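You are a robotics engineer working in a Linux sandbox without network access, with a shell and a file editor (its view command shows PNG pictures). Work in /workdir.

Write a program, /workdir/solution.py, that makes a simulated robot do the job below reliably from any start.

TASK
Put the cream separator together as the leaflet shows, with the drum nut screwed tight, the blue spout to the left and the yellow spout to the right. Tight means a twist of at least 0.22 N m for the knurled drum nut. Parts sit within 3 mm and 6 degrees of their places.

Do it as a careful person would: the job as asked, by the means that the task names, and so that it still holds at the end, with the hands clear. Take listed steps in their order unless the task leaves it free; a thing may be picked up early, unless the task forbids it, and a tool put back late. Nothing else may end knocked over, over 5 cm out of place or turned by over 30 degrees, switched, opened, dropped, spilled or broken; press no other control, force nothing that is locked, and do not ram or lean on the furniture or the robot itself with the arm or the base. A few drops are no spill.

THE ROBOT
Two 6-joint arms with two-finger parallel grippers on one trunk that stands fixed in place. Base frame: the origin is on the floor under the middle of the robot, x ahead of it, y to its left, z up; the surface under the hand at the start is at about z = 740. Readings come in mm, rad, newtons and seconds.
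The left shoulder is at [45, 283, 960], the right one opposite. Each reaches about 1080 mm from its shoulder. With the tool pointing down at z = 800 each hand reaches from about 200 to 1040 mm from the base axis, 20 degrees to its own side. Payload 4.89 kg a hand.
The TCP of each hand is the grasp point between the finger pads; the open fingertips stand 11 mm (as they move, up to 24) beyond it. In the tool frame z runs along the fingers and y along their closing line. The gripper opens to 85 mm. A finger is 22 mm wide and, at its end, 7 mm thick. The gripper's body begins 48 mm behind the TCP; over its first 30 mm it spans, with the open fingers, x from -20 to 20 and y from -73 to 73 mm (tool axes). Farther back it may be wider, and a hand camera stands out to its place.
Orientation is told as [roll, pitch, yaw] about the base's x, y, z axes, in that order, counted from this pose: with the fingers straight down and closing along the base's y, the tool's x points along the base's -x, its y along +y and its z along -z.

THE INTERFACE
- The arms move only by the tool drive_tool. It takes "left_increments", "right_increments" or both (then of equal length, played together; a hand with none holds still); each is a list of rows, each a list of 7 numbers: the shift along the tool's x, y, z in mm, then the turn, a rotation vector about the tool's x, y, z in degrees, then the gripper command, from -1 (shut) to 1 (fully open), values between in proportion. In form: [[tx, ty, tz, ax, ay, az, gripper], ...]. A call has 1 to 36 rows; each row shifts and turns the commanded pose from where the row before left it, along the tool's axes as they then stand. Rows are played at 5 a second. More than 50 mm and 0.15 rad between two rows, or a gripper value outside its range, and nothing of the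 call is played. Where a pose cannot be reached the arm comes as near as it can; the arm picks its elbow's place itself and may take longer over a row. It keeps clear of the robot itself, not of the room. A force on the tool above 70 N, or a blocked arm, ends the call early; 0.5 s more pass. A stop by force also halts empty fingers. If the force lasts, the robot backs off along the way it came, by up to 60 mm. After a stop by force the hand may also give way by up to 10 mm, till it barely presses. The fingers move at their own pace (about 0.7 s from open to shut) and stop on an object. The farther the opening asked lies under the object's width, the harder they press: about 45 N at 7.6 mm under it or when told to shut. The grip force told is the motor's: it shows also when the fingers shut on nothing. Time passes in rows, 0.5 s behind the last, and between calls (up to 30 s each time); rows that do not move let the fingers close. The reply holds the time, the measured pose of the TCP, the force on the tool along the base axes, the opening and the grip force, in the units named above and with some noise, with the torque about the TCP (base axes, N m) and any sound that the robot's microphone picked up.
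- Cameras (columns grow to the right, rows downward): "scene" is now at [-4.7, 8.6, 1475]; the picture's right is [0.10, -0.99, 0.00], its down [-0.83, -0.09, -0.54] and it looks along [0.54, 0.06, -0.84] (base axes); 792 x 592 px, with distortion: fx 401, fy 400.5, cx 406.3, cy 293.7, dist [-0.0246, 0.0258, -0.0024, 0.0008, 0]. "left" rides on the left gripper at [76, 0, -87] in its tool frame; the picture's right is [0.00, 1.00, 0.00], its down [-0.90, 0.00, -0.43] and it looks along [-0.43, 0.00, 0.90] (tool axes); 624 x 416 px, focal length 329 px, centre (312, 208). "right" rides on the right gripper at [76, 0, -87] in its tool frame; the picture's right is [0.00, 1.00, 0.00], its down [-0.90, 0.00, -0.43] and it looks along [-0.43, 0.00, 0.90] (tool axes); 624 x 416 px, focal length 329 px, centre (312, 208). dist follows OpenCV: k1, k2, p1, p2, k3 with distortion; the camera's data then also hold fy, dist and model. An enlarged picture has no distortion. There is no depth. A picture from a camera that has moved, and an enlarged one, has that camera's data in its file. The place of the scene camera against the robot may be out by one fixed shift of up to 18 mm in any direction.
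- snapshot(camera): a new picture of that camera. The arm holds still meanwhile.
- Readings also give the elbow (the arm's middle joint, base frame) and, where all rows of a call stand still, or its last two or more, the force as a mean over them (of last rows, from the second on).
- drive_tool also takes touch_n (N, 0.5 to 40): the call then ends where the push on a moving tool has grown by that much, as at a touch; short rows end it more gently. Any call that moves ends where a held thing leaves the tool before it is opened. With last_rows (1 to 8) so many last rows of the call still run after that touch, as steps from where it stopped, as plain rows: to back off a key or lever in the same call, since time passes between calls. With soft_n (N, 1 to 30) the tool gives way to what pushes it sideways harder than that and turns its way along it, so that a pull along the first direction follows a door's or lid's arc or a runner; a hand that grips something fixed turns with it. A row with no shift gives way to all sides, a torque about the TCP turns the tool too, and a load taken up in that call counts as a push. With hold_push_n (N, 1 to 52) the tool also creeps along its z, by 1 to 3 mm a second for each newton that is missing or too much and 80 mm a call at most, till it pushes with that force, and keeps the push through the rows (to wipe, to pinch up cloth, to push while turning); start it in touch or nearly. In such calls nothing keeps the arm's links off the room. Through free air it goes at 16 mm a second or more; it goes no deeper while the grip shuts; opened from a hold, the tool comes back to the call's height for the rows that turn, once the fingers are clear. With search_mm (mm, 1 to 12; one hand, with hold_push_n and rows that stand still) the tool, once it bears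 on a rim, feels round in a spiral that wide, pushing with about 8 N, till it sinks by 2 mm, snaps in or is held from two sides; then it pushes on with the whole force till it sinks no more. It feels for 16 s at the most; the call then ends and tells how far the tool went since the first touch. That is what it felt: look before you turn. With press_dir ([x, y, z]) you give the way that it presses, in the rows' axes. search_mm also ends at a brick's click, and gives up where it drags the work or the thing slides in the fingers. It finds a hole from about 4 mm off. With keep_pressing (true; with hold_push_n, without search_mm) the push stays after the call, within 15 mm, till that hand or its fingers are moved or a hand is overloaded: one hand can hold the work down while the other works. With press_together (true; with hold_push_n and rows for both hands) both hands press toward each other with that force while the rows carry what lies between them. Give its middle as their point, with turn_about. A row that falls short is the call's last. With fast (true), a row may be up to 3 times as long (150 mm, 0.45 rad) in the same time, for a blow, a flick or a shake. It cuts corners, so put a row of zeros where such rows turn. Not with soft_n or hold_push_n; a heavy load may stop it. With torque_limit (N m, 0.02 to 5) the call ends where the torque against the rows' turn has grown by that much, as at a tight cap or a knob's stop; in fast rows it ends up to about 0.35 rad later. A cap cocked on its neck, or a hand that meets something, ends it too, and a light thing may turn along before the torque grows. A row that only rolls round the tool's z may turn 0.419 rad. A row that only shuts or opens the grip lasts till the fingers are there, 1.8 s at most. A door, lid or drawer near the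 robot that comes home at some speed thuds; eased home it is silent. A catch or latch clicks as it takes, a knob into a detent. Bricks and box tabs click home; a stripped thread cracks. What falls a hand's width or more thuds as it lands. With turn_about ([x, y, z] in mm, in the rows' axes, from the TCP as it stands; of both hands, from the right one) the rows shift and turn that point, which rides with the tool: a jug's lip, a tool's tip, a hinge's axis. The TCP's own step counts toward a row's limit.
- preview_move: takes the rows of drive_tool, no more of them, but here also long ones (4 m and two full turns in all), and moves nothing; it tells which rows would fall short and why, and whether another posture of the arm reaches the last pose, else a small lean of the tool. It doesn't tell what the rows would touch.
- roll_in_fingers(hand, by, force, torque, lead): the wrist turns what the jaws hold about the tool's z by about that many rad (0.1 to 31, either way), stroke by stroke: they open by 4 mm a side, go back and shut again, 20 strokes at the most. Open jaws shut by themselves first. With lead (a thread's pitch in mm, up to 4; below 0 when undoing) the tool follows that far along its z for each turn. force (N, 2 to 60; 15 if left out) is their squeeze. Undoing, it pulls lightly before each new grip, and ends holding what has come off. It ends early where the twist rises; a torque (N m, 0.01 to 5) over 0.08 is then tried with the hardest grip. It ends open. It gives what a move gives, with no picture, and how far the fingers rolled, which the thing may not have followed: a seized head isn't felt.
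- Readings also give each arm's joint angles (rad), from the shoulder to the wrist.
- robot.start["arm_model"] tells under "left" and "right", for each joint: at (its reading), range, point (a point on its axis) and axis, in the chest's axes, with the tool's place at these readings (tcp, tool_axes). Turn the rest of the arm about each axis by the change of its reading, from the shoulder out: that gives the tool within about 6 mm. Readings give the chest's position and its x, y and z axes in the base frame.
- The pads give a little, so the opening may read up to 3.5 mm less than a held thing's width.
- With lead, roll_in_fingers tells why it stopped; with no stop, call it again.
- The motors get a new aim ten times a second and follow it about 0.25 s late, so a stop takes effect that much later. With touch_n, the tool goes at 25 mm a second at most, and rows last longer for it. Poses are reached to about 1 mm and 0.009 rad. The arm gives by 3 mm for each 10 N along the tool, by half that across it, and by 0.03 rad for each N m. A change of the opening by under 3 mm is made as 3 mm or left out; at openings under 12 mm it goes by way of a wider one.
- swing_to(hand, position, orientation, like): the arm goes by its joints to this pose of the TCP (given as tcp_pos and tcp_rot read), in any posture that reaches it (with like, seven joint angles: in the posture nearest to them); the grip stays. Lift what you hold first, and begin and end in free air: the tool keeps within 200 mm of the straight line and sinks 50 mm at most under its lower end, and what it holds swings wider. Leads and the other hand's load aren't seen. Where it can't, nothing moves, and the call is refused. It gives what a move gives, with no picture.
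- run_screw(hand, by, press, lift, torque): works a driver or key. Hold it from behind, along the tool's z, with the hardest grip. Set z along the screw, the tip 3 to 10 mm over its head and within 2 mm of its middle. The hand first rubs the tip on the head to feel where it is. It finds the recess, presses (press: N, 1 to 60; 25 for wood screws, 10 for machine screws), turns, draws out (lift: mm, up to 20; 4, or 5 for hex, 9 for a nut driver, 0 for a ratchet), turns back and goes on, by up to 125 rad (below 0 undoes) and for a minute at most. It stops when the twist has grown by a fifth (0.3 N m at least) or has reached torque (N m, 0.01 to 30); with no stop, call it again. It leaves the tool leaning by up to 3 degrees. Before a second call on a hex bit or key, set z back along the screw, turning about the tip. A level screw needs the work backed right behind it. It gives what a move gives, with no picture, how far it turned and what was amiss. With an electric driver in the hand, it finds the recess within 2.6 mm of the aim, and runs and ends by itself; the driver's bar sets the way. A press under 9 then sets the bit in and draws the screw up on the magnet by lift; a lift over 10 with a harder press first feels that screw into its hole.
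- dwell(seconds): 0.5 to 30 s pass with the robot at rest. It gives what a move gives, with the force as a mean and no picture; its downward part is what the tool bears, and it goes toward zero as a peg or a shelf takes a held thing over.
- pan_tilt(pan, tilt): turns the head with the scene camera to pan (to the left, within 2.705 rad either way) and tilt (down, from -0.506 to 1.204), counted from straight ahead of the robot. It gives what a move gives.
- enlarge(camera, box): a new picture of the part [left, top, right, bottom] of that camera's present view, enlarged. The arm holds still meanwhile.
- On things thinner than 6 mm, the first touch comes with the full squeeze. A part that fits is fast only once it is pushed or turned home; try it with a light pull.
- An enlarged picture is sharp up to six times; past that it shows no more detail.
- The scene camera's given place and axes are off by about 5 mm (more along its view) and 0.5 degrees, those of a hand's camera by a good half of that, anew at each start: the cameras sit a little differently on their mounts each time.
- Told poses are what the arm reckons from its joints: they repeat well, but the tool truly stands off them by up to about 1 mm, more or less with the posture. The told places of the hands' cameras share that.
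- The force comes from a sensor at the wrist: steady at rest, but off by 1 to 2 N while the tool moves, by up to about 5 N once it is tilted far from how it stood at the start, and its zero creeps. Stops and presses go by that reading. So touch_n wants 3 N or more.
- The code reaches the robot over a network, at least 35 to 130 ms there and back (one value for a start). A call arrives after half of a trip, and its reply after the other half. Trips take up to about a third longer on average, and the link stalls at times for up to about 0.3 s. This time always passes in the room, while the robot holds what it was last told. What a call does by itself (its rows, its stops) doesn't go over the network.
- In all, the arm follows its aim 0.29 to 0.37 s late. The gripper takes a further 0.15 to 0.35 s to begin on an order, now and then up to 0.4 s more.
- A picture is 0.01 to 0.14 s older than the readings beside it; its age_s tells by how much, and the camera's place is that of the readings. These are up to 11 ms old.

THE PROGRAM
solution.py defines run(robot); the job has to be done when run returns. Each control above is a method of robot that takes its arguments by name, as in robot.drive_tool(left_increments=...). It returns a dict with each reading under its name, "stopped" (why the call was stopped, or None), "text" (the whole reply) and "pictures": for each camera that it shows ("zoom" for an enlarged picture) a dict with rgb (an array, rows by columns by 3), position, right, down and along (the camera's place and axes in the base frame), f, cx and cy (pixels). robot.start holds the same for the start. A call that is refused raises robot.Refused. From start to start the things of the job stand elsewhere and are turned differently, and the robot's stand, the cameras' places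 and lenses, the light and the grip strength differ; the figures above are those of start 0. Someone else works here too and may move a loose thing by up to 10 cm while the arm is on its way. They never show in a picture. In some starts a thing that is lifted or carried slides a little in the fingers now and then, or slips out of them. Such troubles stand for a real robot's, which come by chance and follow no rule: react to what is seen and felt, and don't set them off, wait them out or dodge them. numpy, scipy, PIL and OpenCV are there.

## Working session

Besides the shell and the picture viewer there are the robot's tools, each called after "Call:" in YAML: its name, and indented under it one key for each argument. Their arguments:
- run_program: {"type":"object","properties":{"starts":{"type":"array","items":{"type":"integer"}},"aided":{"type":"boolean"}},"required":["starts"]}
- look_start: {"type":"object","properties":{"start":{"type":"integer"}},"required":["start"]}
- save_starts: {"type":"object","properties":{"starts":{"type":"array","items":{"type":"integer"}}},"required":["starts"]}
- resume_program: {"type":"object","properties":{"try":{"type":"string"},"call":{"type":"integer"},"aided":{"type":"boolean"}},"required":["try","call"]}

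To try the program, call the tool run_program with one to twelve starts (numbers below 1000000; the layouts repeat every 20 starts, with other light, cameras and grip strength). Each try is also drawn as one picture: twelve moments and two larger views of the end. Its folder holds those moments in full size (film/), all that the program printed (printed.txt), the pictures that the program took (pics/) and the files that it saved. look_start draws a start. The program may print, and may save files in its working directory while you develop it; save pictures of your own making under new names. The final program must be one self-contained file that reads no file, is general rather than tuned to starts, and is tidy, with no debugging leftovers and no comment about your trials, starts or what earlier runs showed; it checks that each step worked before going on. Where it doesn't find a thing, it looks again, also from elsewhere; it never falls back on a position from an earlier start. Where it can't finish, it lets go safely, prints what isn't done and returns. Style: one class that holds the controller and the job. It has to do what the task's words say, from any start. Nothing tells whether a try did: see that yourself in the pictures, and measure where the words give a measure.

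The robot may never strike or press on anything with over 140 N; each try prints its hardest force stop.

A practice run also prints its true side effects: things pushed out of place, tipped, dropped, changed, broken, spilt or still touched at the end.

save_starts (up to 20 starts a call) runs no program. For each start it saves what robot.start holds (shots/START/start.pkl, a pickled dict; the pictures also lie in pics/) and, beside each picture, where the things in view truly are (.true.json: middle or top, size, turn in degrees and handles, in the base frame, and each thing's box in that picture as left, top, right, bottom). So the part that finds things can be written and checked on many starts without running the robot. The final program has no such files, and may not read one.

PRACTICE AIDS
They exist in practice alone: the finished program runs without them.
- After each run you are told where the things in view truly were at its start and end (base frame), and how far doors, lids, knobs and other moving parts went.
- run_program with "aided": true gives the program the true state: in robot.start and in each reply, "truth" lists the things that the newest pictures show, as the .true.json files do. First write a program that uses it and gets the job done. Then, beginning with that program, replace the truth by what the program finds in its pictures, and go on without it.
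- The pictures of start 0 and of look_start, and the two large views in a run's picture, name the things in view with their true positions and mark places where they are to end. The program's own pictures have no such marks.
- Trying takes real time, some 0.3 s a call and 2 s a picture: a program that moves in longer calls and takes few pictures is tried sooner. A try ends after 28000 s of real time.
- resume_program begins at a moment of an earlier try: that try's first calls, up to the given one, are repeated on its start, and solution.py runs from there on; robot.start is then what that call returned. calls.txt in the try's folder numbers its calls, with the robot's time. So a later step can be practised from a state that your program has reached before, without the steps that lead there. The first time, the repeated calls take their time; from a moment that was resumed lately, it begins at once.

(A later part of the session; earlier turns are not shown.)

```bash
cd /workdir; cat src/c_vision.py src/d_scene.py
```

```text
    # ------------------------------------------------------------------ geometry

    @staticmethod
    def turn(axis, angle):
        return Rotation.from_euler(axis, angle, degrees=True).as_matrix()

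    @staticmethod
    def wrap(angle, period=360):
        return (angle + period / 2) % period - period / 2

    @staticmethod
    def heading(rot):
        return np.degrees(np.arctan2(rot[1, 0], rot[0, 0]))

    @staticmethod
    def lean(rot):
        return np.degrees(np.arccos(np.clip(rot[2, 2], -1, 1)))

    @staticmethod
    def circle(radius, height, angles):
        """Points round a part's axis; the arguments broadcast against each other."""
        radius, height, angles = np.broadcast_arrays(radius, height, np.radians(angles))
        return np.stack([radius * np.cos(angles), radius * np.sin(angles), height], -1)

    @staticmethod
    def tip(width):
        """How far the fingertips stand beyond the TCP at an opening."""
        return np.sqrt(57.5 ** 2 - (width / 2 - 5.5) ** 2) - 33

    def tool(self, yaw=0.0, tilt=0.0):
        """Orientation of a tool that points down; tilt leans the fingers away from the camera."""
        return self.turn('z', yaw) @ self.turn('y', -tilt) @ TOOL_DOWN

    @staticmethod
    def size(name):
        """A part's radius and height."""
        return np.max(PARTS[name].body, 0)

    def middle(self, thing):
        return thing.pos + thing.rot[:, 2] * self.size(thing.name)[1] / 2

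    def bottom(self, thing):
        """The height of a part's lowest point."""
        return TABLE + self.over_table(self.placed(self.part_balls(thing.name), thing.pos, thing.rot))

    def finger_boxes(self, width):
        """One finger as boxes (x, y and z ranges in the tool frame); the other mirrors it."""
        gap, tip = width / 2, self.tip(width)
        return [((-11, 11), (gap, gap + 7.5), (tip - 12, tip)),
                ((-11, 11), (gap, gap + 14), (tip - 38, tip - 12)),
                ((-14, 14), (gap + 3, gap + 32), (tip - 56, tip - 38)),
                ((-19, 19), (min(gap + 3, 14), 62 + gap / 4), (-85, tip - 56))]

    # ------------------------------------------------------------------ pictures

    def make_view(self, hand, picture, tcp, width):
        """A picture with its camera's corrected place; what the fingers hide is blanked."""
        left, _, right = np.linalg.svd(np.array([picture[k] for k in ('right', 'down', 'along')]).T)
        tool = left @ right @ CAMERA_AXES.T
        view = Record(hand=hand, image=picture['rgb'].astype(np.float32), f=picture['f'],
                      centre=np.array([picture['cx'], picture['cy']]), tool=(tcp, tool))
        self.mount(view, self.offsets[hand])
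        hidden = np.zeros(view.image.shape[:2], np.uint8)
        for box in self.finger_boxes(width):
            corners = np.stack(np.meshgrid(*box), -1).reshape(-1, 3)
            for side in (1, -1):
                outline = self.project(view, tcp + (corners * [1, side, 1]) @ tool.T)
                cv2.fillConvexPoly(hidden, cv2.convexHull(outline.astype(np.int32)), 1)
        margin = 1 + 2 * int(view.f / 160)
        view.image[cv2.dilate(hidden, np.ones((margin, margin), np.uint8)) > 0] = np.nan
        return view

    @staticmethod
    def mount(view, offset):
        """Corrects a view for how its camera sits on the hand (shift in mm, turn in mrad)."""
        tcp, tool = view.tool
        view.origin = tcp + tool @ (CAMERA_PLACE + offset[:3])
        view.axes = tool @ CAMERA_AXES @ Rotation.from_rotvec(offset[3:] * 1e-3).as_matrix()

    @staticmethod
    def project(view, points):
        local = (points - view.origin) @ view.axes
        return local[..., :2] / np.maximum(local[..., 2:], 5) * view.f + view.centre

    def sample(self, view, points, image=None):
        """Colours at a 2-D array of points; NaN where the view doesn't show them."""
        pixels = (self.project(view, points) - 0.5).astype(np.float32)
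        return cv2.remap(view.image if image is None else image, pixels, None, cv2.INTER_LINEAR,
                         borderValue=(np.nan,) * 3)

    @staticmethod
    @cache
    def field(name):
        """The signed distance from a part's half section, at 4 cells a mm from 60 mm below it."""
        section = np.zeros((960, 620), np.uint8)
        cv2.fillPoly(section, [np.int32((np.array(PARTS[name].body) + [0, 60]) * 4)], 1)
        return np.float32(distance_transform_edt(1 - section) - distance_transform_edt(section)) / 4

    def outside(self, name, points):
        """How far points in a part's frame lie outside its body."""
        radius, height = np.hypot(points[..., 0], points[..., 1]), points[..., 2] + 60
        column, row = np.minimum(radius, 154), np.clip(height, 0, 239)
        return (self.field(name)[(row * 4).astype(int), (column * 4).astype(int)]
                + np.hypot(radius - column, height - row))

    def exposed(self, name, points, eye):
        """Which points of a part its own body doesn't hide from an eye; all in the part's frame."""
        rays = eye - points
        rays /= np.linalg.norm(rays, axis=-1, keepdims=True)
        steps = np.arange(1.5, min(2 * self.size(name).max(), 130), dtype=np.float32)[:, None]
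        path = np.float32(points[..., None, :]) + np.float32(rays[..., None, :]) * steps
        return self.outside(name, path).min(-1) > -0.4

    # ------------------------------------------------------------------ finding parts

    def candidates(self, name, view, pos, rot, reach, step, count=1):
        """The places in the plane of a part's foot where its rings match a picture best."""
        scale = view.f / np.linalg.norm(pos - view.origin)
        image = cv2.GaussianBlur(view.image, (0, 0), max(0.4 * step * scale, 0.5))
        half = int(reach / step)
        match = seen = 0
        for height in {z for _, z in PARTS[name].rings}:
            radii = [r / step for r, z in PARTS[name].rings if z == height]
            rim = int(max(radii)) + 2
            line = np.arange(-half - rim, half + rim + 1) * step
            plane = np.stack(np.broadcast_arrays(line[None], line[:, None], height), -1)
            patch = self.sample(view, pos + plane @ rot.T, image)
            gy, gx = np.gradient(patch, axis=(0, 1))
            xx, yy, xy = (gx * gx).sum(-1), (gy * gy).sum(-1), (gx * gy).sum(-1)
            power = xx + yy + 40
            y, x = np.mgrid[-rim:rim + 1, -rim:rim + 1]
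            ring = sum(np.clip(1 - abs(np.hypot(x, y) - r), 0, 1) / (2 * np.pi * r) for r in radii)
            twice = 2 * np.arctan2(y, x)
            along, across, valid = (
                cv2.filter2D(np.nan_to_num(field).astype(np.float32), -1,
                             (ring * kernel).astype(np.float32))[rim:-rim, rim:-rim]
                for field, kernel in (((xx - yy) / power, np.cos(twice)),
                                      (2 * xy / power, np.sin(twice)), (np.isfinite(power), 1)))
            match, seen = match + along + across, seen + valid
        match = match / np.maximum(seen, 0.6 * len(PARTS[name].rings)) / PARTS[name].plain
        rows, columns = np.nonzero(match == maximum_filter(match, int(15 / step)))
        best = np.argsort(-match[rows, columns])[:count]
        return [(match[i, j], pos + rot @ [(j - half) * step, (i - half) * step, 0])
                for i, j in zip(rows[best], columns[best])]

    def outline(self, name, eye, whole):
        """The curves of a part that show as edges: points, tangents and which of them an eye sees.

        These are the rings of an upright part, or else (whole) all its corners and both flanks.
        """
        body = np.array(PARTS[name].body)
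        rings = body[body[:, 0] > 0] if whole else np.array(PARTS[name].rings)
        angles = np.arange(0, 360, 3.0)
        points = self.circle(rings[:, :1], rings[:, 1:], angles)
        tangents = self.circle(1, 0 * rings[:, 1:], angles + 90)
        real = np.ones(points.shape[:2], bool)
        if whole:
            sides = np.roll(body, -1, 0) - body
            lengths = np.linalg.norm(sides, axis=1) * (sides[:, 1] > 0)
            ends = np.r_[0, np.cumsum(lengths)]
            marks = (np.arange(120) + 0.5) / 120 * ends[-1]
            side = np.searchsorted(ends, marks) - 1
            radius, height = (body[side] + sides[side] * ((marks - ends[side]) / lengths[side])[:, None]).T
            slope = sides[side, 0] / sides[side, 1]
            cosine = (radius + slope * (eye[2] - height)) / np.hypot(*eye[:2])
            angles = np.degrees(np.arctan2(eye[1], eye[0]) + [[1], [-1]] * np.arccos(cosine.clip(-1, 1)))
            points = np.vstack([points, self.circle(radius, height, angles)])
            tangents = np.vstack([tangents, self.circle(slope, 1, angles)])
            real = np.vstack([real, [abs(cosine) < 1] * 2])
        return points, tangents, real & self.exposed(name, points, eye)

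    def edges(self, name, view, pos, rot, window, whole=False):
        """The edges in a picture that lie within a window (mm) of a part's outline."""
        points, tangents, shown = self.outline(name, (view.origin - pos) @ rot, whole)
        pixels = self.project(view, pos + points @ rot.T)
        tangent = self.project(view, pos + (points + 0.01 * tangents) @ rot.T) - pixels
        normal = tangent[..., ::-1] * [1, -1] / (np.linalg.norm(tangent, axis=-1)[..., None] + 1e-9)
        scale = view.f / np.maximum((pos + points @ rot.T - view.origin) @ view.axes[:, 2], 5)
        pitch = np.maximum(window * scale, 1.2) / 10
        steps = np.arange(-16, 17)
        probes = pixels[:, :, None] + normal[:, :, None] * (pitch[..., None] * steps)[..., None]
        colours = cv2.remap(view.image, (probes - 0.5).astype(np.float32).reshape(-1, 33, 2), None,
                            cv2.INTER_LINEAR, borderValue=(np.nan,) * 3).reshape(-1, 120, 33, 3)
        slope = gaussian_filter(colours, (0, 0.7, 1.5, 0), order=(0, 0, 1, 0), truncate=3,
                                mode=('nearest', 'wrap', 'nearest', 'nearest'))[:, :, 5:-5]
        slope = np.linalg.norm(slope, axis=-1) / pitch[..., None]
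        shown &= np.isfinite(slope).all(-1)
        slope = np.nan_to_num(slope)
        peaks = (slope[..., 1:-1] > slope[..., :-2]) & (slope[..., 1:-1] >= slope[..., 2:])
        merit = peaks * np.sqrt(slope[..., 1:-1]) * np.exp(-(steps[6:-6] / 12) ** 2)
        best = merit.argmax(-1)[..., None]
        before, peak, after = (np.take_along_axis(slope, best + k, -1)[..., 0] for k in range(3))
        shift = best[..., 0] - 10 + (after - before) / (2 * (2 * peak - before - after) + 1e-9)
        found = shown & peaks.any(-1) & (peak > 1.5)
        return Record(view=view, points=points[found], normal=normal[found], scale=scale[found],
                      pixels=(pixels + normal * (pitch * shift)[..., None])[found],
                      weight=np.sqrt(peak / (peak + 8))[found], shown=shown.sum(), total=shown.size)

    def misfit(self, edges, pos, rot):
        """How far (mm) each edge lies from its ring."""
        gaps = self.project(edges.view, pos + edges.points @ rot.T) - edges.pixels
        return (gaps * edges.normal).sum(-1) / edges.scale

    def agreement(self, name, view, pos, rot, whole):
        """Near 1 where the visible outline of a part has a picture's edges right on it."""
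        found = self.edges(name, view, pos, rot, 1.2, whole)
        hits = found.weight @ (abs(self.misfit(found, pos, rot)) < 0.2 + 0.4 / found.scale)
        if whole:
            return hits / max(found.shown, 150) / 0.75
        return hits / max(found.shown, found.total / 4) / PARTS[name].plain

    def fit(self, name, views, pos, rot, play, frame=None, whole=False, windows=(2.0, 1.2, 0.8)):
        """Fits a part's outline to pictures, and tells how well it matches them.

        play: how far the pose may be off, as shifts along and turns about the axes of frame, a pose.
        """
        play = np.array(play, float)
        pivot, axes = frame or (pos, LEVEL)

        def moved(change):
            change = change * play
            spin = Rotation.from_rotvec(np.radians(axes @ change[3:])).as_matrix()
            return pivot + spin @ (pos - pivot) + axes @ change[:3], spin @ rot

        def residuals(change):
            pose = moved(change)
            gaps = np.concatenate([self.misfit(e, *pose) * e.weight for e in found]) / (window / 6)
            return np.concatenate([np.sign(gaps) * np.sqrt(np.log1p(gaps ** 2)), 3 * change])

        fits, loose = [], np.eye(6)[(play > 0.6 * windows[0]) & (len(views) == 1)]
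        for change in [np.zeros(6)] + [sign * axis for axis in loose for sign in (1, -1)]:
            for window in windows:
                found = [self.edges(name, view, *moved(change), window, whole) for view in views]
                change = least_squares(residuals, change, x_scale=1 / np.maximum(play, 0.1),
                                       max_nfev=15).x
            seen = Record(name=name)
            seen.pos, seen.rot = moved(change)
            seen.match = (np.mean([self.agreement(name, view, seen.pos, seen.rot, whole)
                                   for view in views]) - 0.01 * change @ change)
            fits.append(seen)
            if seen.match > 0.85:
                break
        return max(fits, key=lambda seen: seen.match)

    def tint_match(self, colours, hand, colour):
        """0 to 1: how much pixels look like a named colour."""
        ratio = np.log((colours + 5) / (self.cloth[hand] + 5))
        look = np.stack([ratio.mean(-1), ratio[..., 0] - ratio[..., 1],
                         ratio[..., 2] - ratio[..., 1]], -1)
        usual, spread = COLOURS[colour]
        return 1 / (1 + ((((look - usual) / spread) ** 2).sum(-1) / 6) ** 2)

    def likeness(self, name, view, pos, rot=LEVEL):
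        """0 to 1: how well the colours in a picture go with a part at this pose."""
        shares = []
        for radius, height, colour in PARTS[name].tints:
            points = self.circle(radius, height, np.arange(0, 360, 10.0))
            colours = self.sample(view, (pos + points @ rot.T)[None])[0]
            shown = np.isfinite(colours[:, 0]) & self.exposed(name, points, (view.origin - pos) @ rot)
            if shown.sum() > 4:
                shares.append(np.median(self.tint_match(colours[shown], view.hand, colour)))
        return np.mean(shares) if shares else 0.0

    def aligned(self, thing, view, span=180):
        """A part's rotation with its x along the tube, lugs or notches that a picture shows.

        span: how far that may be from the present x. Within a small span, one notch is enough.
        """
        angles = np.arange(0, 360, 0.5)
        eye, contrast = (view.origin - thing.pos) @ thing.rot, []
        for radius, height, half in PARTS[thing.name].bar:
            across = np.degrees(half * np.linspace(-1.9, 1.9, 20) / radius)
            points = self.circle(radius, height, angles[:, None] + across)
            colours = self.sample(view, thing.pos + points @ thing.rot.T)
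            one = colours[:, 5:8].mean(1) - colours[:, 2:5].mean(1)
            other = colours[:, 12:15].mean(1) - colours[:, 15:18].mean(1)
            bar = np.sqrt(np.maximum((one * other).sum(-1), 0))
            if 'spout' in thing.name:
                bar *= self.tint_match(colours[:, 6:14].mean(1), view.hand, thing.name.split()[0])
            contrast.append(np.nan_to_num(bar) * self.exposed(thing.name, points[:, 10] + UP, eye))
        contrast = gaussian_filter1d(np.mean(contrast, 0), 1.5, mode='wrap')
        ends = [0] if 'spout' in thing.name else [0, 360]
        joint = sum(np.sqrt(np.roll(maximum_filter(contrast, 7, mode='wrap'), end)) for end in ends)
        joint = gaussian_filter1d(joint, 3, mode='wrap') * (abs(self.wrap(angles)) <= span)
        near = joint.argmax() + np.arange(-12, 13)
        peaks = [contrast[(near + end) % 720] for end in ends]
        if span < 90:
            peaks = [peak for peak in peaks if peak.max() >= 0.4 * np.max(peaks)]
        if min(map(max, peaks)) < 6:
            return None
        peaks = [np.maximum(peak - 0.5 * peak.max(), 0) for peak in peaks]
        return thing.rot @ self.turn('z', np.mean([peak @ near / peak.sum() / 2 for peak in peaks]))

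    def along_tube(self, spout, views):
        """A spout's rotation by the first view that shows its tube."""
        turns = (self.aligned(spout, view) for view in views)
        return next((rot for rot in turns if rot is not None), spout.rot)

    def label_side(self, motor, views):
        """The motor's rotation with its y pointing away from the green label."""
        greens = []
        for middle in (-90, 90):
            points = self.circle(np.array([[75.5], [73], [70.5]]), np.array([[28], [38], [48]]),
                                 middle + np.arange(-20, 21, 2.0))
            shares = []
            for view in views:
                eye = (view.origin - motor.pos) @ motor.rot
                colours = self.sample(view, motor.pos + points @ motor.rot.T)
                shown = np.isfinite(colours[..., 0]) & self.exposed('motor', points, eye)
                shares += list(self.tint_match(colours[shown], view.hand, 'green'))
            greens.append(np.mean(shares) if len(shares) > 20 else 0.15)
        return motor.rot if greens[0] > greens[1] else motor.rot @ self.turn('z', 180)

    def conflicts(self, name, pos, view, others):
        """Whether a part seen at pos would stand in another one or be hidden by it."""
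        radius, height = self.size(name)
        top = pos + height * UP
        for other in others:
            other_radius, other_height = self.size(other.name)
            if np.linalg.norm((other.pos - pos)[:2]) < 0.7 * (radius + other_radius):
                return True
            rise = max(other.pos[2] + other_height - top[2], 0) / (view.origin[2] - top[2])
            sight = top + (view.origin - top) * np.linspace(0, rise, 20)[:, None]
            if np.linalg.norm((sight - other.pos)[:, :2], axis=1).min() < other_radius:
                return True
        return False

    def identify(self, views, names, known):
        """Finds the named parts upright on the table in survey pictures, away from known things."""
        ranked, found = [], []
        for name in dict.fromkeys(names):
            options = []
            for view in views:
                below = np.array([view.origin[0] + 30, view.origin[1], TABLE + PARTS[name].rests[0]])
                for score, pos in self.candidates(name, view, below, LEVEL, 310, 1.5, 16):
                    options.append((score * self.likeness(name, view, pos), pos, view))
            for score, pos, view in options:
                second = [s for s, p, v in options if v is not view and np.linalg.norm(p - pos) < 7]
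                ranked.append((score + 0.25 * min(max(second, default=0), score), name, pos, view))
        # The stopper's head looks like the hole in any disc, so it comes last.
        ranked.sort(key=lambda option: (option[1] == 'stopper', -option[0]))
        for score, name, pos, view in ranked:
            wanted = score > 0.62 and sum(thing.name == name for thing in found) < names.count(name)
            mistaken = any(thing.name == name and np.linalg.norm(thing.pos - pos) < 10
                           for thing in self.mistaken)
            if wanted and not mistaken and not self.conflicts(name, pos, view, known + found):
                thing = Record(name=name, pos=pos, rot=LEVEL, match=score)
                if 'spout' in name:
                    thing.rot = self.along_tube(thing, [view] + views)
                found.append(thing)
        return found

    @staticmethod
    def table_grid(xs, ys):
        return np.stack(np.broadcast_arrays(xs[:, None], ys[None], TABLE), -1)

    @staticmethod
    def largest(mask, kernel):
        """The largest patch of a mask, without its thin parts."""
        patches, _ = label(cv2.morphologyEx(np.uint8(mask), cv2.MORPH_OPEN, np.ones(kernel)))
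        return patches == 1 + np.bincount(patches.ravel(), minlength=2)[1:].argmax()

    def trace_table(self, views):
        """The table's front, back, right and left edge."""
        xs, ys = np.arange(100, 1100, 5.0), np.arange(-900, 1000, 5.0)
        colours = [np.nan_to_num(self.sample(view, self.table_grid(xs, ys))) for view in views]
        cloth = np.any([self.tint_match(seen, view.hand, 'cloth') > 0.5
                        for seen, view in zip(colours, views)], 0)
        top = self.largest(cloth, (7, 7))
        xs, ys = xs[top.sum(1) > 20], ys[top.sum(0) > 20]
        return (xs[0], xs[-1], ys[0], ys[-1]) if len(xs) and len(ys) else self.edges_of_table

    def trace_leaflet(self, views):
        """The front, right and left end of the leaflet: its foot is a long, sharp step to white."""
        xs, ys = np.arange(600, 880, 2.0), np.arange(-650, 750, 5.0)
        plane = self.table_grid(xs, ys)
        light = np.log([self.sample(view, plane).mean(-1) + 5 for view in views])
        steps = light[:, 4:] - light[:, :-4]
        step = np.nansum(steps, 0) / np.maximum(np.isfinite(steps).sum(0), 1)
        rows, columns = np.nonzero(self.largest(maximum_filter(step, (3, 1)) > 0.25, (1, 15)))
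        if len(rows) == 0 or np.ptp(ys[columns]) < 300:
            return self.leaflet
        return xs[rows.min()] + 10, ys[columns.min()] - 8, ys[columns.max()] + 8

    def suspects(self, name, views):
        """Spots on the table where pictures show something that no known thing accounts for."""
        front, back, right, left = self.edges_of_table
        plane = self.table_grid(np.arange(front + 20, back - 15, 4.0),
                                np.arange(right + 15, left - 12, 4.0))
        shapes = [self.placed(self.part_balls(thing.name), thing.pos, thing.rot)[:, :3]
                  for thing in self.stack + self.loose]
        shapes += [self.circle(62, TABLE, np.arange(0, 360, 20)) + [x, y, 0] for x, y in self.board]
        if self.leaflet:
            foot, *ends = self.leaflet
            shapes.append(np.array([(foot + x, y, TABLE + z) for y in ends
                                    for x, z in ((-15, 0), (55, 270), (190, 0))]))
        busy = seen = 0
        for view in views:
            known = np.zeros(view.image.shape[:2], np.uint8)
            for shape in shapes:
                cv2.fillConvexPoly(known, cv2.convexHull(np.int32(self.project(view, shape))), 1)
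            image = cv2.GaussianBlur(view.image, (0, 0), 0.8)
            slope = np.sqrt(np.sum(np.square(np.gradient(np.log(image + 20), axis=(0, 1))), (0, -1)))
            tint = self.tint_match(np.nan_to_num(image), view.hand, PARTS[name].tints[0][2])
            marks = np.float32(np.clip(slope / 0.06 - 0.5, 0, 1) * (0.3 + tint))
            marks[cv2.dilate(known, np.ones((13, 13))) > 0] = np.nan
            marks = self.sample(view, plane, cv2.blur(marks, (3, 3)))
            busy, seen = busy + np.nan_to_num(marks), seen + np.isfinite(marks)
        busy = gaussian_filter(busy / np.maximum(seen, 1), max(self.size(name)) / 12 + 2)
        peaks = (busy == maximum_filter(busy, 25)) & (busy > 0.02)
        return plane[peaks][np.argsort(-busy[peaks])[:4]]

    def matcher(self, name, view, point, places):
        """A function that rates, for a part's rotation, each of the places for its middle."""
        shrink = max(max(self.size(name)) / 45, 0.8) * view.f / np.linalg.norm(point - view.origin)
        image = cv2.resize(view.image, None, fx=1 / shrink, fy=1 / shrink,
                           interpolation=cv2.INTER_AREA)
        gy, gx = np.nan_to_num(np.gradient(image, axis=(0, 1)))
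        xx, yy, xy = (gx * gx).sum(-1), (gy * gy).sum(-1), (gx * gy).sum(-1)
        directions = (xx - yy + 2j * xy) / (xx + yy + 40)
        known = np.zeros(directions.shape, np.uint8)
        for thing in self.stack + self.loose:
            points, _, shown = self.outline(thing.name, (view.origin - thing.pos) @ thing.rot, False)
            for pixel in self.project(view, thing.pos + points[shown] @ thing.rot.T) / shrink:
                cv2.circle(known, np.int32(pixel), 1, 1, -1)
        directions[known > 0] *= 0.3
        spectrum = np.fft.fft2(gaussian_filter(directions, 1.0))

        def cells(pixels):
            return tuple((np.round(pixels / shrink).astype(int) % spectrum.shape[::-1]).T[::-1])

        def rate(rot):
            pos = point - rot[:, 2] * self.size(name)[1] / 2
            points, tangents, shown = self.outline(name, (view.origin - pos) @ rot, True)
            pixels, ahead = (self.project(view, pos + curve[shown] @ rot.T)
                             for curve in (points, points + 0.01 * tangents))
            pattern = np.zeros(spectrum.shape, complex)
            pattern[cells(pixels - shrink / 2)] = -np.exp(2j * np.angle((ahead - pixels) @ [1, 1j]))
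            match = np.fft.ifft2(spectrum * np.conj(np.fft.fft2(pattern))).real
            return match[shifts] / max(np.count_nonzero(pattern), 1) ** 0.7

        shifts = cells(self.project(view, places) - self.project(view, point))
        return rate

    def scan(self, name, views, point, reach):
        """The poses near a point in which a part, whichever way up, matches pictures best."""
        lines = [np.arange(-half, half, max(max(self.size(name)) / 40, 1.5)) for half in reach]
        places = point + np.stack(np.meshgrid(*lines), -1).reshape(-1, 3)
        matchers = [self.matcher(name, view, point, places) for view in views]
        options, best = [], []
        for lean in range(0, 181, 12):
            for bearing in np.linspace(0, 360, int(30 * np.sin(np.radians(lean))) + 1, False):
                rot = self.turn('z', bearing) @ self.turn('y', lean)
                option = Record(name=name, pos=-rot[:, 2] * self.size(name)[1] / 2, rot=rot)
                above = places[:, 2] + self.bottom(option) > TABLE - 4
                match = sum(rate(rot) for rate in matchers) * above
                option.pos, option.match = option.pos + places[match.argmax()], match.max()
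                options.append(option)
        for option in sorted(options, key=lambda option: -option.match):
            if all(option.rot[:, 2] @ other.rot[:, 2] < 0.94 for other in best):
                best.append(option)
        return best[:6]

    def overlaps(self, thing):
        """Whether a part at this pose would be a known thing over again, or stick in one."""
        points = self.placed(self.part_balls(thing.name), thing.pos, thing.rot)[:, :3]
        gaps = np.min([self.distance(other, points) for other in self.stack + self.loose], 0)
        return np.median(gaps) < 1.2 or np.percentile(gaps, 10) < -2 or self.bottom(thing) < TABLE - 5

    def recognise(self, name, views, point):
        """The pose of a part that lies anyhow near a point, from several close pictures, or None."""
        point = self.middle(self.scan(name, views, point, (45, 45, 30))[0])
        fits = []
        for seen in self.scan(name, views, point, (25, 25, 20)):
            for play, windows in ((6, (5.0, 3.0, 2.0)), (2, (2.0, 1.2, 0.8))):
                seen = self.fit(name, views, seen.pos, seen.rot, [play] * 6,
                                (self.middle(seen), LEVEL), True, windows)
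            fits += [seen] if seen.match > 0.55 and not self.overlaps(seen) else []
        if not fits:
            return None
        seen = max(fits, key=lambda seen: seen.match)
        if name in ('nut', 'seal') and self.lean(seen.rot) > 100:
            seen.pos, seen.rot = 2 * self.middle(seen) - seen.pos, seen.rot @ self.turn('x', 180)
        if 'spout' in name:
            seen.rot = self.along_tube(seen, views)
        if self.bottom(seen) < TABLE + 1.5:
            seen.pos[2] += TABLE - self.bottom(seen)
        return seen

    def calibrate(self, views, pos):
        """Finds how a hand's camera sits, and the motor's place, from several views of the motor."""
        places = [self.candidates('motor', view, pos, LEVEL, 25, 0.8)[0][1] for view in views]
        state = np.r_[np.zeros(6), pos[:2]]

        def residuals(state):
            for view in views:
                self.mount(view, state[:6])
            gaps = [self.misfit(e, np.r_[state[6:], TABLE], LEVEL) * e.weight for e in found]
            return np.concatenate(gaps + [state[:6] * 0.1])

        for softness in (1.0, 0.3, 0.2):
            places = [self.fit('motor', [view], place, LEVEL, (3, 3, 3, 0, 0, 0)).pos
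                      for view, place in zip(views, places)]
            found = [self.edges('motor', v, place, LEVEL, 1.0) for v, place in zip(views, places)]
            state = least_squares(residuals, state, loss='soft_l1', f_scale=softness).x
            places = [np.r_[state[6:], TABLE]] * len(views)
        return state[:6], places[0], np.median(abs(residuals(state)))

    def table_colour(self, views):
        plane = self.table_grid(np.arange(290, 660, 5.0), np.arange(-450, 620, 5.0))
        return np.nanmedian([self.sample(view, plane) for view in views], (0, 1, 2))
```

```bash
cd /workdir; cat src/e_look.py src/f_plan.py
```

```text
    # ------------------------------------------------------------------ looking

    def look(self, hand, target=None, radius=0.0):
        """A hand's view, enlarged round a point if one is given."""
        pos, rot = self.pose(hand)
        if target is None:
            picture = self.call('snapshot', camera=hand)['pictures'][hand]
        else:
            local = ((target - pos) @ rot - CAMERA_PLACE) @ CAMERA_AXES
            scale = self.robot.start['pictures'][hand]['f'] / local[2]
            half = int(np.clip(radius * scale / 2, 18, PICTURE[1] / 4)) * np.array([3, 2])
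            middle = np.clip(np.round(PICTURE / 2 + local[:2] * scale), half, PICTURE - half)
            box = np.r_[middle - half, middle + half].astype(int).tolist()
            picture = self.call('enlarge', camera=hand, box=box)['pictures']['zoom']
        return self.make_view(hand, picture, pos, self.state[hand + '_width'])

    def look_at(self, thing, margin):
        radius, height = self.size(thing.name)
        if 'spout' in thing.name:
            radius = PARTS[thing.name].bar[-1][0]
        return self.look(self.hand, self.middle(thing), max(radius, 0.45 * height) * 1.1 + margin)

    def visit(self, target, distance, yaw=0.0, tilt=0.0, aside=0.0):
        """Aims the working hand's camera at a point, from farther if need be. Tells if it could."""
        hand, rot = self.hand, self.tool(yaw, tilt)
        self.use(hand)
        for extra in (0, 40, 80, 130):
            pose = target - rot @ (CAMERA_PLACE + CAMERA_AXES @ [aside, 0, distance + extra]), rot
            if (self.clearance(hand, [pose], 85, self.stack + self.loose) > 10
                    and self.reachable(hand, [pose])):
                self.travel(hand, *pose, 85)
                return True
        return False

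    def top(self):
        """The height of the separator as far as it is built."""
        return max((t.pos[2] + self.size(t.name)[1] for t in self.stack), default=TABLE)

    def to_fit(self):
        return ORDER[max(len(self.stack) - 1, 0):]

    def missing(self):
        """The names of the parts that are neither fitted nor found."""
        return list((Counter(self.to_fit()) - Counter(t.name for t in self.loose)).elements())

    def overhead(self):
        """A height at which a hand clears everything, also a part that sits astray."""
        return max(1070, self.top() + self.size(self.to_fit()[0])[1] + 60)

    def survey(self, shift):
        """Views of the whole table, taken by both hands from above."""
        height = self.overhead()
        self.move({hand: [(np.r_[pos[:2], height], rot)] for hand, (pos, rot) in self.aim.items()})
        self.opening = {hand: 85.0 for hand in SIDE}
        views = []
        for x, y in ((430, 210), (690, 210), (690, -50), (430, -50)):
            self.move({hand: [(np.array([x - abs(shift) / 2, y + shift + 270 * side, height]),
                               self.tool(0, -20))] for hand, side in SIDE.items()})
            views += [self.look(hand) for hand in SIDE]
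        return views

    def calibrate_hand(self, hand):
        """Calibrates a hand's camera on the motor. Gives its views and the motor's place in them."""
        self.use(hand)
        motor, views = self.stack[0], []
        rim = motor.pos + self.size('motor')[1] * UP
        for stand in STANDS:
            if len(views) < 4 and self.visit(rim, *stand):
                views.append(self.look(hand, rim, 85))
        if len(views) < 3 or not self.visit(rim, 140):
            raise RuntimeError(f'the {hand} hand does not reach the motor')
        views.append(self.look(hand, rim, 85))
        self.offsets[hand], place, misfit = self.calibrate(views, motor.pos)
        if misfit > 0.3:
            raise RuntimeError('the pictures of the motor disagree')
        self.axis[hand] = self.fit('motor', views[-1:], place, LEVEL, NEAR).pos[:2]
        return views, place

    def find_motor(self, shift):
        """Finds the table, the leaflet and the motor, and calibrates. Gives the survey's views."""
        self.offsets = {hand: np.zeros(6) for hand in SIDE}
        self.loose = []
        views = self.survey(shift)
        self.cloth = {hand: self.table_colour([v for v in views if v.hand == hand]) for hand in SIDE}
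        self.stack = self.identify(views, ['motor'], [])
        if not self.stack:
            raise RuntimeError('the motor was not found')
        self.edges_of_table = self.trace_table(views)
        self.leaflet = self.trace_leaflet(views)
        (left, place), (right, other) = [self.calibrate_hand(hand) for hand in SIDE]
        motor = self.stack[0]
        motor.pos, motor.off = (place + other) / 2, np.zeros(2)
        turns = [rot for rot in (self.aligned(motor, v) for v in left + right) if rot is not None]
        if not turns or np.linalg.norm(place - other) > 4:
            raise RuntimeError('the motor could not be measured')
        for view in views:
            self.mount(view, self.offsets[view.hand])
        motor.rot = min(turns, key=lambda rot: sum(self.between(rot, turn, 180) for turn in turns))
        motor.rot = self.label_side(motor, views + left + right)
        return views

    def measure_motor(self, facing):
        """Looks anew where the empty motor stands; facing is about where it should face."""
        hand, motor = self.hand, self.stack[0]
        for distance, reach in ((340, 125), (140, 12)):
            rim = motor.pos + self.size('motor')[1] * UP
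            self.visit(rim, distance)
            view = self.look(hand, rim, 75 + reach)
            motor.pos = self.candidates('motor', view, motor.pos, LEVEL, reach, distance / 300)[0][1]
        seen = self.fit('motor', [view], motor.pos, LEVEL, NEAR)
        rot = self.aligned(seen, view)
        if rot is None or seen.match < 0.4:
            raise RuntimeError('the motor is lost')
        moved = seen.pos[:2] - self.axis[hand]
        self.axis = {side: axis + moved for side, axis in self.axis.items()}
        motor.pos = np.r_[self.axis[hand], TABLE]
        motor.rot = self.turn('z', facing + self.wrap(self.heading(rot) - facing, 180))

    def take_stock(self, views=None):
        """Finds all parts that are still to be fitted, looking again for any that it misses."""
        self.loose = [thing for thing in self.loose if not self.standing(thing)]
        for shift in SURVEY_SHIFTS:
            views = views or self.survey(shift)
            self.leaflet = self.trace_leaflet(views)
            found = self.identify(views, self.missing(), self.stack + self.loose)
            self.loose += found
            for thing in found:
                if thing.match < 1:
                    self.verify(thing)
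            self.board = self.board or [thing.pos[:2] for thing in self.loose
                                        if thing.name in ('seal', 'stopper')]
            if self.to_fit()[0] in self.missing():
                self.confirm(self.to_fit()[0])
            for name in self.missing():
                spots = [*self.suspects(name, views)]
                spots += [np.r_[self.stack[0].pos[:2], self.top() - down] for down in (0, 75)]
                any(self.examine(name, spot + 0.7 * min(self.size(name)) * UP) for spot in spots)
            if not self.missing():
                break
            views = None

    def verify(self, thing):
        """Takes a closer look at a doubtful find, and forgets it if it is not what it seemed."""
        self.hand = self.hand_for(thing.pos)
        if self.visit(self.middle(thing), 190) and not self.locate(thing):
            self.forget(thing)
            self.mistaken.append(thing)

    @staticmethod
    def hand_for(point):
        return 'left' if point[1] > 40 else 'right'

    def examine(self, name, point):
        """Looks from several sides for a part that lies anyhow near a point; notes it if found."""
        self.hand = self.hand_for(point)
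        views = []
        for yaw, tilt in ((0, -20), (-70, 5), (70, 5), (0, 5), (-120, 0), (120, 0), (0, 25)):
            if len(views) < 3 and self.visit(point, 230, yaw, tilt):
                views.append(self.look(self.hand, point, 0.6 * max(self.size(name)) + 55))
        seen = self.recognise(name, views, point) if len(views) > 1 else None
        self.loose += [seen] if seen else []
        return seen is not None

    def standing(self, thing):
        """Whether a part stands upright in one of its usual ways."""
        rests = PARTS[thing.name].rests
        return self.lean(thing.rot) < 3 and any(abs(thing.pos[2] - TABLE - r) < 2 for r in rests)

    def locate(self, thing):
        """A loose part's pose from a close picture, or None if it isn't there."""
        name, view = thing.name, self.look_at(thing, 15)
        if self.standing(thing):
            fits = []
            for rest in PARTS[name].rests:
                pos = np.r_[thing.pos[:2], TABLE + rest]
                pos = self.candidates(name, view, pos, LEVEL, 16, 0.5)[0][1]
                fits.append(self.fit(name, [view], pos, self.turn('z', self.heading(thing.rot)),
                                     (2, 2, 0.5, 0, 0, 0)))
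            seen = max(fits, key=lambda fit: fit.match)
        else:
            seen = self.fit(name, [view], thing.pos, thing.rot, (2.5, 2.5, 0.7, 1.2, 1.2, 1.2),
                            (self.middle(thing), LEVEL), self.lean(thing.rot) > 25)
        if seen.match < 0.45:
            return None
        if PARTS[name].bar and self.lean(seen.rot) < 25:
            rot = self.aligned(seen, view)
            if rot is not None and (name == 'base' or self.between(rot, thing.rot) < 8):
                seen.rot = rot
        return seen

    def between(self, rot, other, period=360):
        return abs(self.wrap(self.heading(rot) - self.heading(other), period))

    def forget(self, thing):
        self.loose = [other for other in self.loose if other is not thing]

    def search(self, thing):
        """Looks for a part that is not as it seemed: nearby, closely, then all over the table."""
        self.forget(thing)
        self.visit(thing.pos * [1, 1, 0] + TABLE * UP, self.overhead() - 650, 0, -15)
        found = self.identify([self.look(self.hand)], [thing.name], self.stack + self.loose)
        if found and 8 < np.linalg.norm(found[0].pos - thing.pos) < 150:
            self.loose += found
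        elif not self.examine(thing.name, self.middle(thing)):
            self.mistaken.append(thing)
            self.take_stock()

    # ------------------------------------------------------------------ planning

    def seats(self, name):
        """The poses in which a part may end up in the separator."""
        support = next(thing for thing in self.stack if thing.name == SEATS[name].on)
        pos = np.r_[self.axis[self.hand] + 0.6 * support.off, TABLE + SEATS[name].height]
        if name == 'disc':
            pos[2] += DISC_PITCH * sum(thing.name == name for thing in self.stack)
        facing = self.heading(self.stack[0].rot)
        headings = {'base': [facing, facing + 180], 'blue spout': [facing / 2 + 135],
                    'yellow spout': [facing / 2 - 45]}.get(name, range(0, 360, 15))
        return [Record(name=name, pos=pos, rot=self.turn('z', heading)) for heading in headings]

    def astray(self, thing):
        """Whether a part sits about upright on the separator."""
        return np.linalg.norm((thing.pos - self.stack[0].pos)[:2]) < 15 and self.lean(thing.rot) < 25

    def usual_holds(self, name):
        """The grips in which a part is seated. A hold is the part's pose in the tool frame."""
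        grip, holds = GRIPS[name], []
        for tilt, side in product(grip.tilts, (1, -1) if grip.wall else (0,)):
            rot = self.tool(0, tilt)
            corner = -11 * np.sign(tilt) * rot[:, 0] * (1 if grip.wall else UP)
            pos = [0, side * grip.wall, grip.height] + corner - self.tip(grip.width) * rot[:, 2]
            holds.append(Record(name=name, pos=-pos @ rot, rot=rot.T, tilt=tilt, side=side,
                                width=grip.width, opening=grip.opening, release=grip.release,
                                entry=(self.size(name)[1] - grip.height + 9) * rot[2],
                                usual=True, cost=abs(tilt) / 6))
        return holds

    @cache
    def other_holds(self, name):
        """Grips from all sides, wherever the fingers fit round the part."""
        holds = []
        for (wall, height, width), tilt, off, depth, side in product(
                GRIPS[name].others, range(-180, 180, 15), (0, -7, 7), (11, 5), (1, -1)):
            rot, opening = self.tool(0, tilt), min(width + 16, 85)
            pos = [0, side * wall, height] - rot @ [off, 0, self.tip(width) - depth]
            hold = Record(name=name, pos=-pos @ rot, rot=rot.T, tilt=tilt, width=width,
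                          side=side * np.sign(wall), opening=opening, release=opening,
                          entry=np.array([0, 0, -45.0]), usual=False,
                          cost=2 + abs(off) / 7 + (11 - depth) / 6)
            hands = [self.hand_balls(round(gap)) - [0, 0, back, 0] for gap, back in
                     ((width + 5, 0), (opening, 0), (opening, 15), (opening, 30), (opening, 45))]
            if (wall or side > 0) and all(
                    (self.distance(hold, balls[:, :3]) - balls[:, 3]).min() > 0.5 for balls in hands):
                holds.append(hold)
        return holds

    def landing(self, hold):
        """The least lean at which a part in a hold can be left on the table, and the tool's tilt."""
        for lean, sense in product(GRIPS[hold.name].leans, (1, -1)):
            tilt = self.wrap(hold.tilt - lean * sense * (np.sign(hold.tilt) or 1))
            if -80 <= tilt <= 50:
                part = self.carried(hold, (TABLE * UP, self.tool(0, tilt)))
                body = self.part_balls(hold.name)
                sink = self.over_table(self.placed(body[body[:, 3] == 0], part.pos, part.rot))
                balls = np.vstack([self.placed(self.hand_balls(round(gap)), (TABLE - sink) * UP,
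                                               self.tool(0, tilt))
                                   for gap in (hold.width, hold.opening)])
                if self.over_table(balls) > 0.3 and self.over_table(balls[balls[:, 3] > 12]) > 7:
                    return lean, tilt
        return None

    @staticmethod
    def holding_at(held, thing):
        """The tool's pose that brings a held part to a pose."""
        rot = thing.rot @ held.rot.T
        return thing.pos - rot @ held.pos, rot

    def ways(self, thing, holds):
        """All ways to take a part in these holds, the plainest first."""
        axis, ways = thing.rot[:, 2], []
        frame = (self.turn('z', np.degrees(np.arctan2(axis[1], axis[0])))
                 @ self.turn('y', self.lean(thing.rot)))
        away = np.r_[(thing.pos - self.stack[0].pos)[:2], 0]
        away /= max(np.linalg.norm(away), 1)
        for spin in range(0, 360, 15):
            turned = frame @ self.turn('z', spin)
            for hold in holds:
                rot = turned @ hold.rot.T
                lean, wall = self.lean(rot @ TOOL_DOWN), hold.side * rot[:, 1]
                on_tube = 'spout' in thing.name and wall @ thing.rot[:, 0] > 0.88
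                if lean > 65 or abs(self.yaw(rot)) > 136 or on_tube:
                    continue
                cost = hold.cost + abs(self.yaw(rot)) / 60 + (lean / 25) ** 2 + 6 * abs(rot[2, 1])
                if thing.name == 'seal' and self.astray(thing):
                    # A seal that has caught on the base's step can be pinched only on its high side.
                    cost -= 200 * wall[2]
                ways += [Record(hold=hold, rot=rot, out=away * out, cost=cost + out / 15, room={})
                         for out in ((0, 25, 55) if hold.usual else (0,))]
        return sorted(ways, key=lambda way: way.cost)

    def approach(self, thing, way):
        """The tool's poses from the close look down to the grasp."""
        axis = way.rot @ way.hold.rot[:, 2]
        rot = Rotation.from_rotvec(np.cross(axis, thing.rot[:, 2])).as_matrix() @ way.rot
        pos = thing.pos - rot @ way.hold.pos
        over = pos + rot @ way.hold.entry
        hover = over + way.out + 12 * UP - (65 if way.hold.usual else 35) * rot[:, 2]
        return [(hover, rot), (over + way.out, rot), (over, rot), (pos, rot)]

    @staticmethod
    def escape(grasp, way, rise):
        pos, rot = grasp
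        return [(pos + 8 * UP, rot), (pos + 8 * UP + way.out, rot), (pos + rise * UP + way.out, rot)]

    def room(self, hand, thing, way):
        """The least gap to anything else while a part is taken in this way."""
        hold, poses = way.hold, self.approach(thing, way)
        others = [other for other in self.loose if other is not thing]
        others += [] if hold.usual and self.astray(thing) else self.stack
        board = self.bottom(thing) < TABLE + 3
        gap = self.clearance(hand, poses[-1:], hold.width, others, board)
        if gap > 0:
            down = self.path(poses[0], poses, 20)
            gap = min(gap, self.clearance(hand, down, hold.opening, others, board))
        if gap > 0:
            up = poses[-1:] + self.path(poses[-1], self.escape(poses[-1], way, 150), 12)
            lifted = self.gaps(self.sweep(hand, up, hold.width, self.in_tool(thing, poses[-1])),
                               others, board)
            # A part that lies against another one may stay that close to it.
            gap = gap if lifted.min() > lifted[0] - 2 else min(gap, lifted.min() + 3)
        return gap

    def onto_seat(self, hand, held, hold, yaw):
        """The handiest pose of the tool that seats a held part, or None."""
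        poses = [self.holding_at(held, seat) for seat in self.seats(held.name)]
        others = [thing for thing in self.loose if not self.astray(thing)]
        others += [] if hold.usual else self.stack
        for pose in sorted(poses, key=lambda pose: abs(self.yaw(pose[1]) - yaw / 2)):
            if abs(self.yaw(pose[1])) < 140 and self.clearance(hand, [pose], 50, others) > 5:
                return pose
        return None

    def onto_table(self, hand, held, hold, yaw):
        """A pose of the tool that leaves a held part on a free spot of the table, or None."""
        front, _, right, left = self.edges_of_table
        spots = np.array([(x, y, TABLE + 10, 0) for x in np.arange(front + 110, 660, 20)
                          for y in np.arange(right + 150, left - 150, 20)])
        others = self.stack + self.loose
        free = self.gaps(spots[:, None], others) - max(self.size(held.name))
        merit = (np.minimum(free, 55) - 0.04 * abs(spots[:, 1] - 260 * SIDE[hand])
                 - 0.08 * abs(spots[:, 0] - 470))
        yaws = sorted(range(-135, 136, 15), key=lambda option: abs(option - yaw))
        for spot, option in product(spots[np.argsort(-merit)[:45:3], :3], yaws):
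            rot = self.tool(option, self.landing(hold)[1])
            part = self.carried(held, (spot, rot))
            pos = 2 * spot - self.middle(part)
            pos[2] = spot[2] + TABLE - self.bottom(part)
            poses = [(pos, rot), (pos + rot @ hold.entry, rot), (pos + 60 * UP, rot)]
            if (self.clearance(hand, poses, hold.opening, others) > 6
                    and self.gaps(self.sweep(hand, poses[::2], hold.width, held), others).min() > 8):
                return pos, rot
        return None

    def plan(self, thing, holds, onto):
        """Chooses a way to take a part so that it gets onto its target, and frees a hand for it."""
        divide = 40 - 90 * SIDE.get(self.hand, 0)
        hands = sorted(SIDE, key=lambda hand: SIDE[hand] * (divide - thing.pos[1]))
        ways, tries = self.ways(thing, holds), 0
        for margin, hand, way in product((14, 7, 2), hands, ways):
            if hand not in way.room:
                way.room[hand] = self.room(hand, thing, way)
            if way.room[hand] < margin:
                continue
            way.room[hand], tries = -1, tries + 1
            poses = self.approach(thing, way)
            release = onto(hand, self.in_tool(thing, poses[-1]), way.hold, self.yaw(way.rot))
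            if release is not None:
                self.use(hand)
                high = [(pos + 130 * UP, rot) for pos, rot in (poses[-1], release)]
                if self.reachable(hand, high[:1] + poses + high + [release]):
                    return way
            if tries > 80:
                break
        return None

    def plan_seating(self, thing):
        """A way to take a part straight to its seat, or None."""
        holds = self.usual_holds(thing.name) if self.lean(thing.rot) < 25 else []
        if thing.name == 'stopper':
            holds += [hold for hold in self.other_holds('stopper') if abs(hold.tilt) <= 60]
        return self.plan(thing, holds, self.onto_seat)

    def plan_shift(self, thing):
        """A way to move a part to a free spot that leaves it more upright, or None."""
        holds = []
        for hold in self.usual_holds(thing.name) + self.other_holds(thing.name):
            landing = self.landing(hold)
            if landing and landing[0] < max(self.lean(thing.rot) - 25, 1):
                extra = min(landing[0], 70) / 8 + (landing[1] / 40) ** 2
                holds.append(Record(**{**vars(hold), 'cost': hold.cost + extra}))
        return self.plan(thing, holds, self.onto_table)
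```

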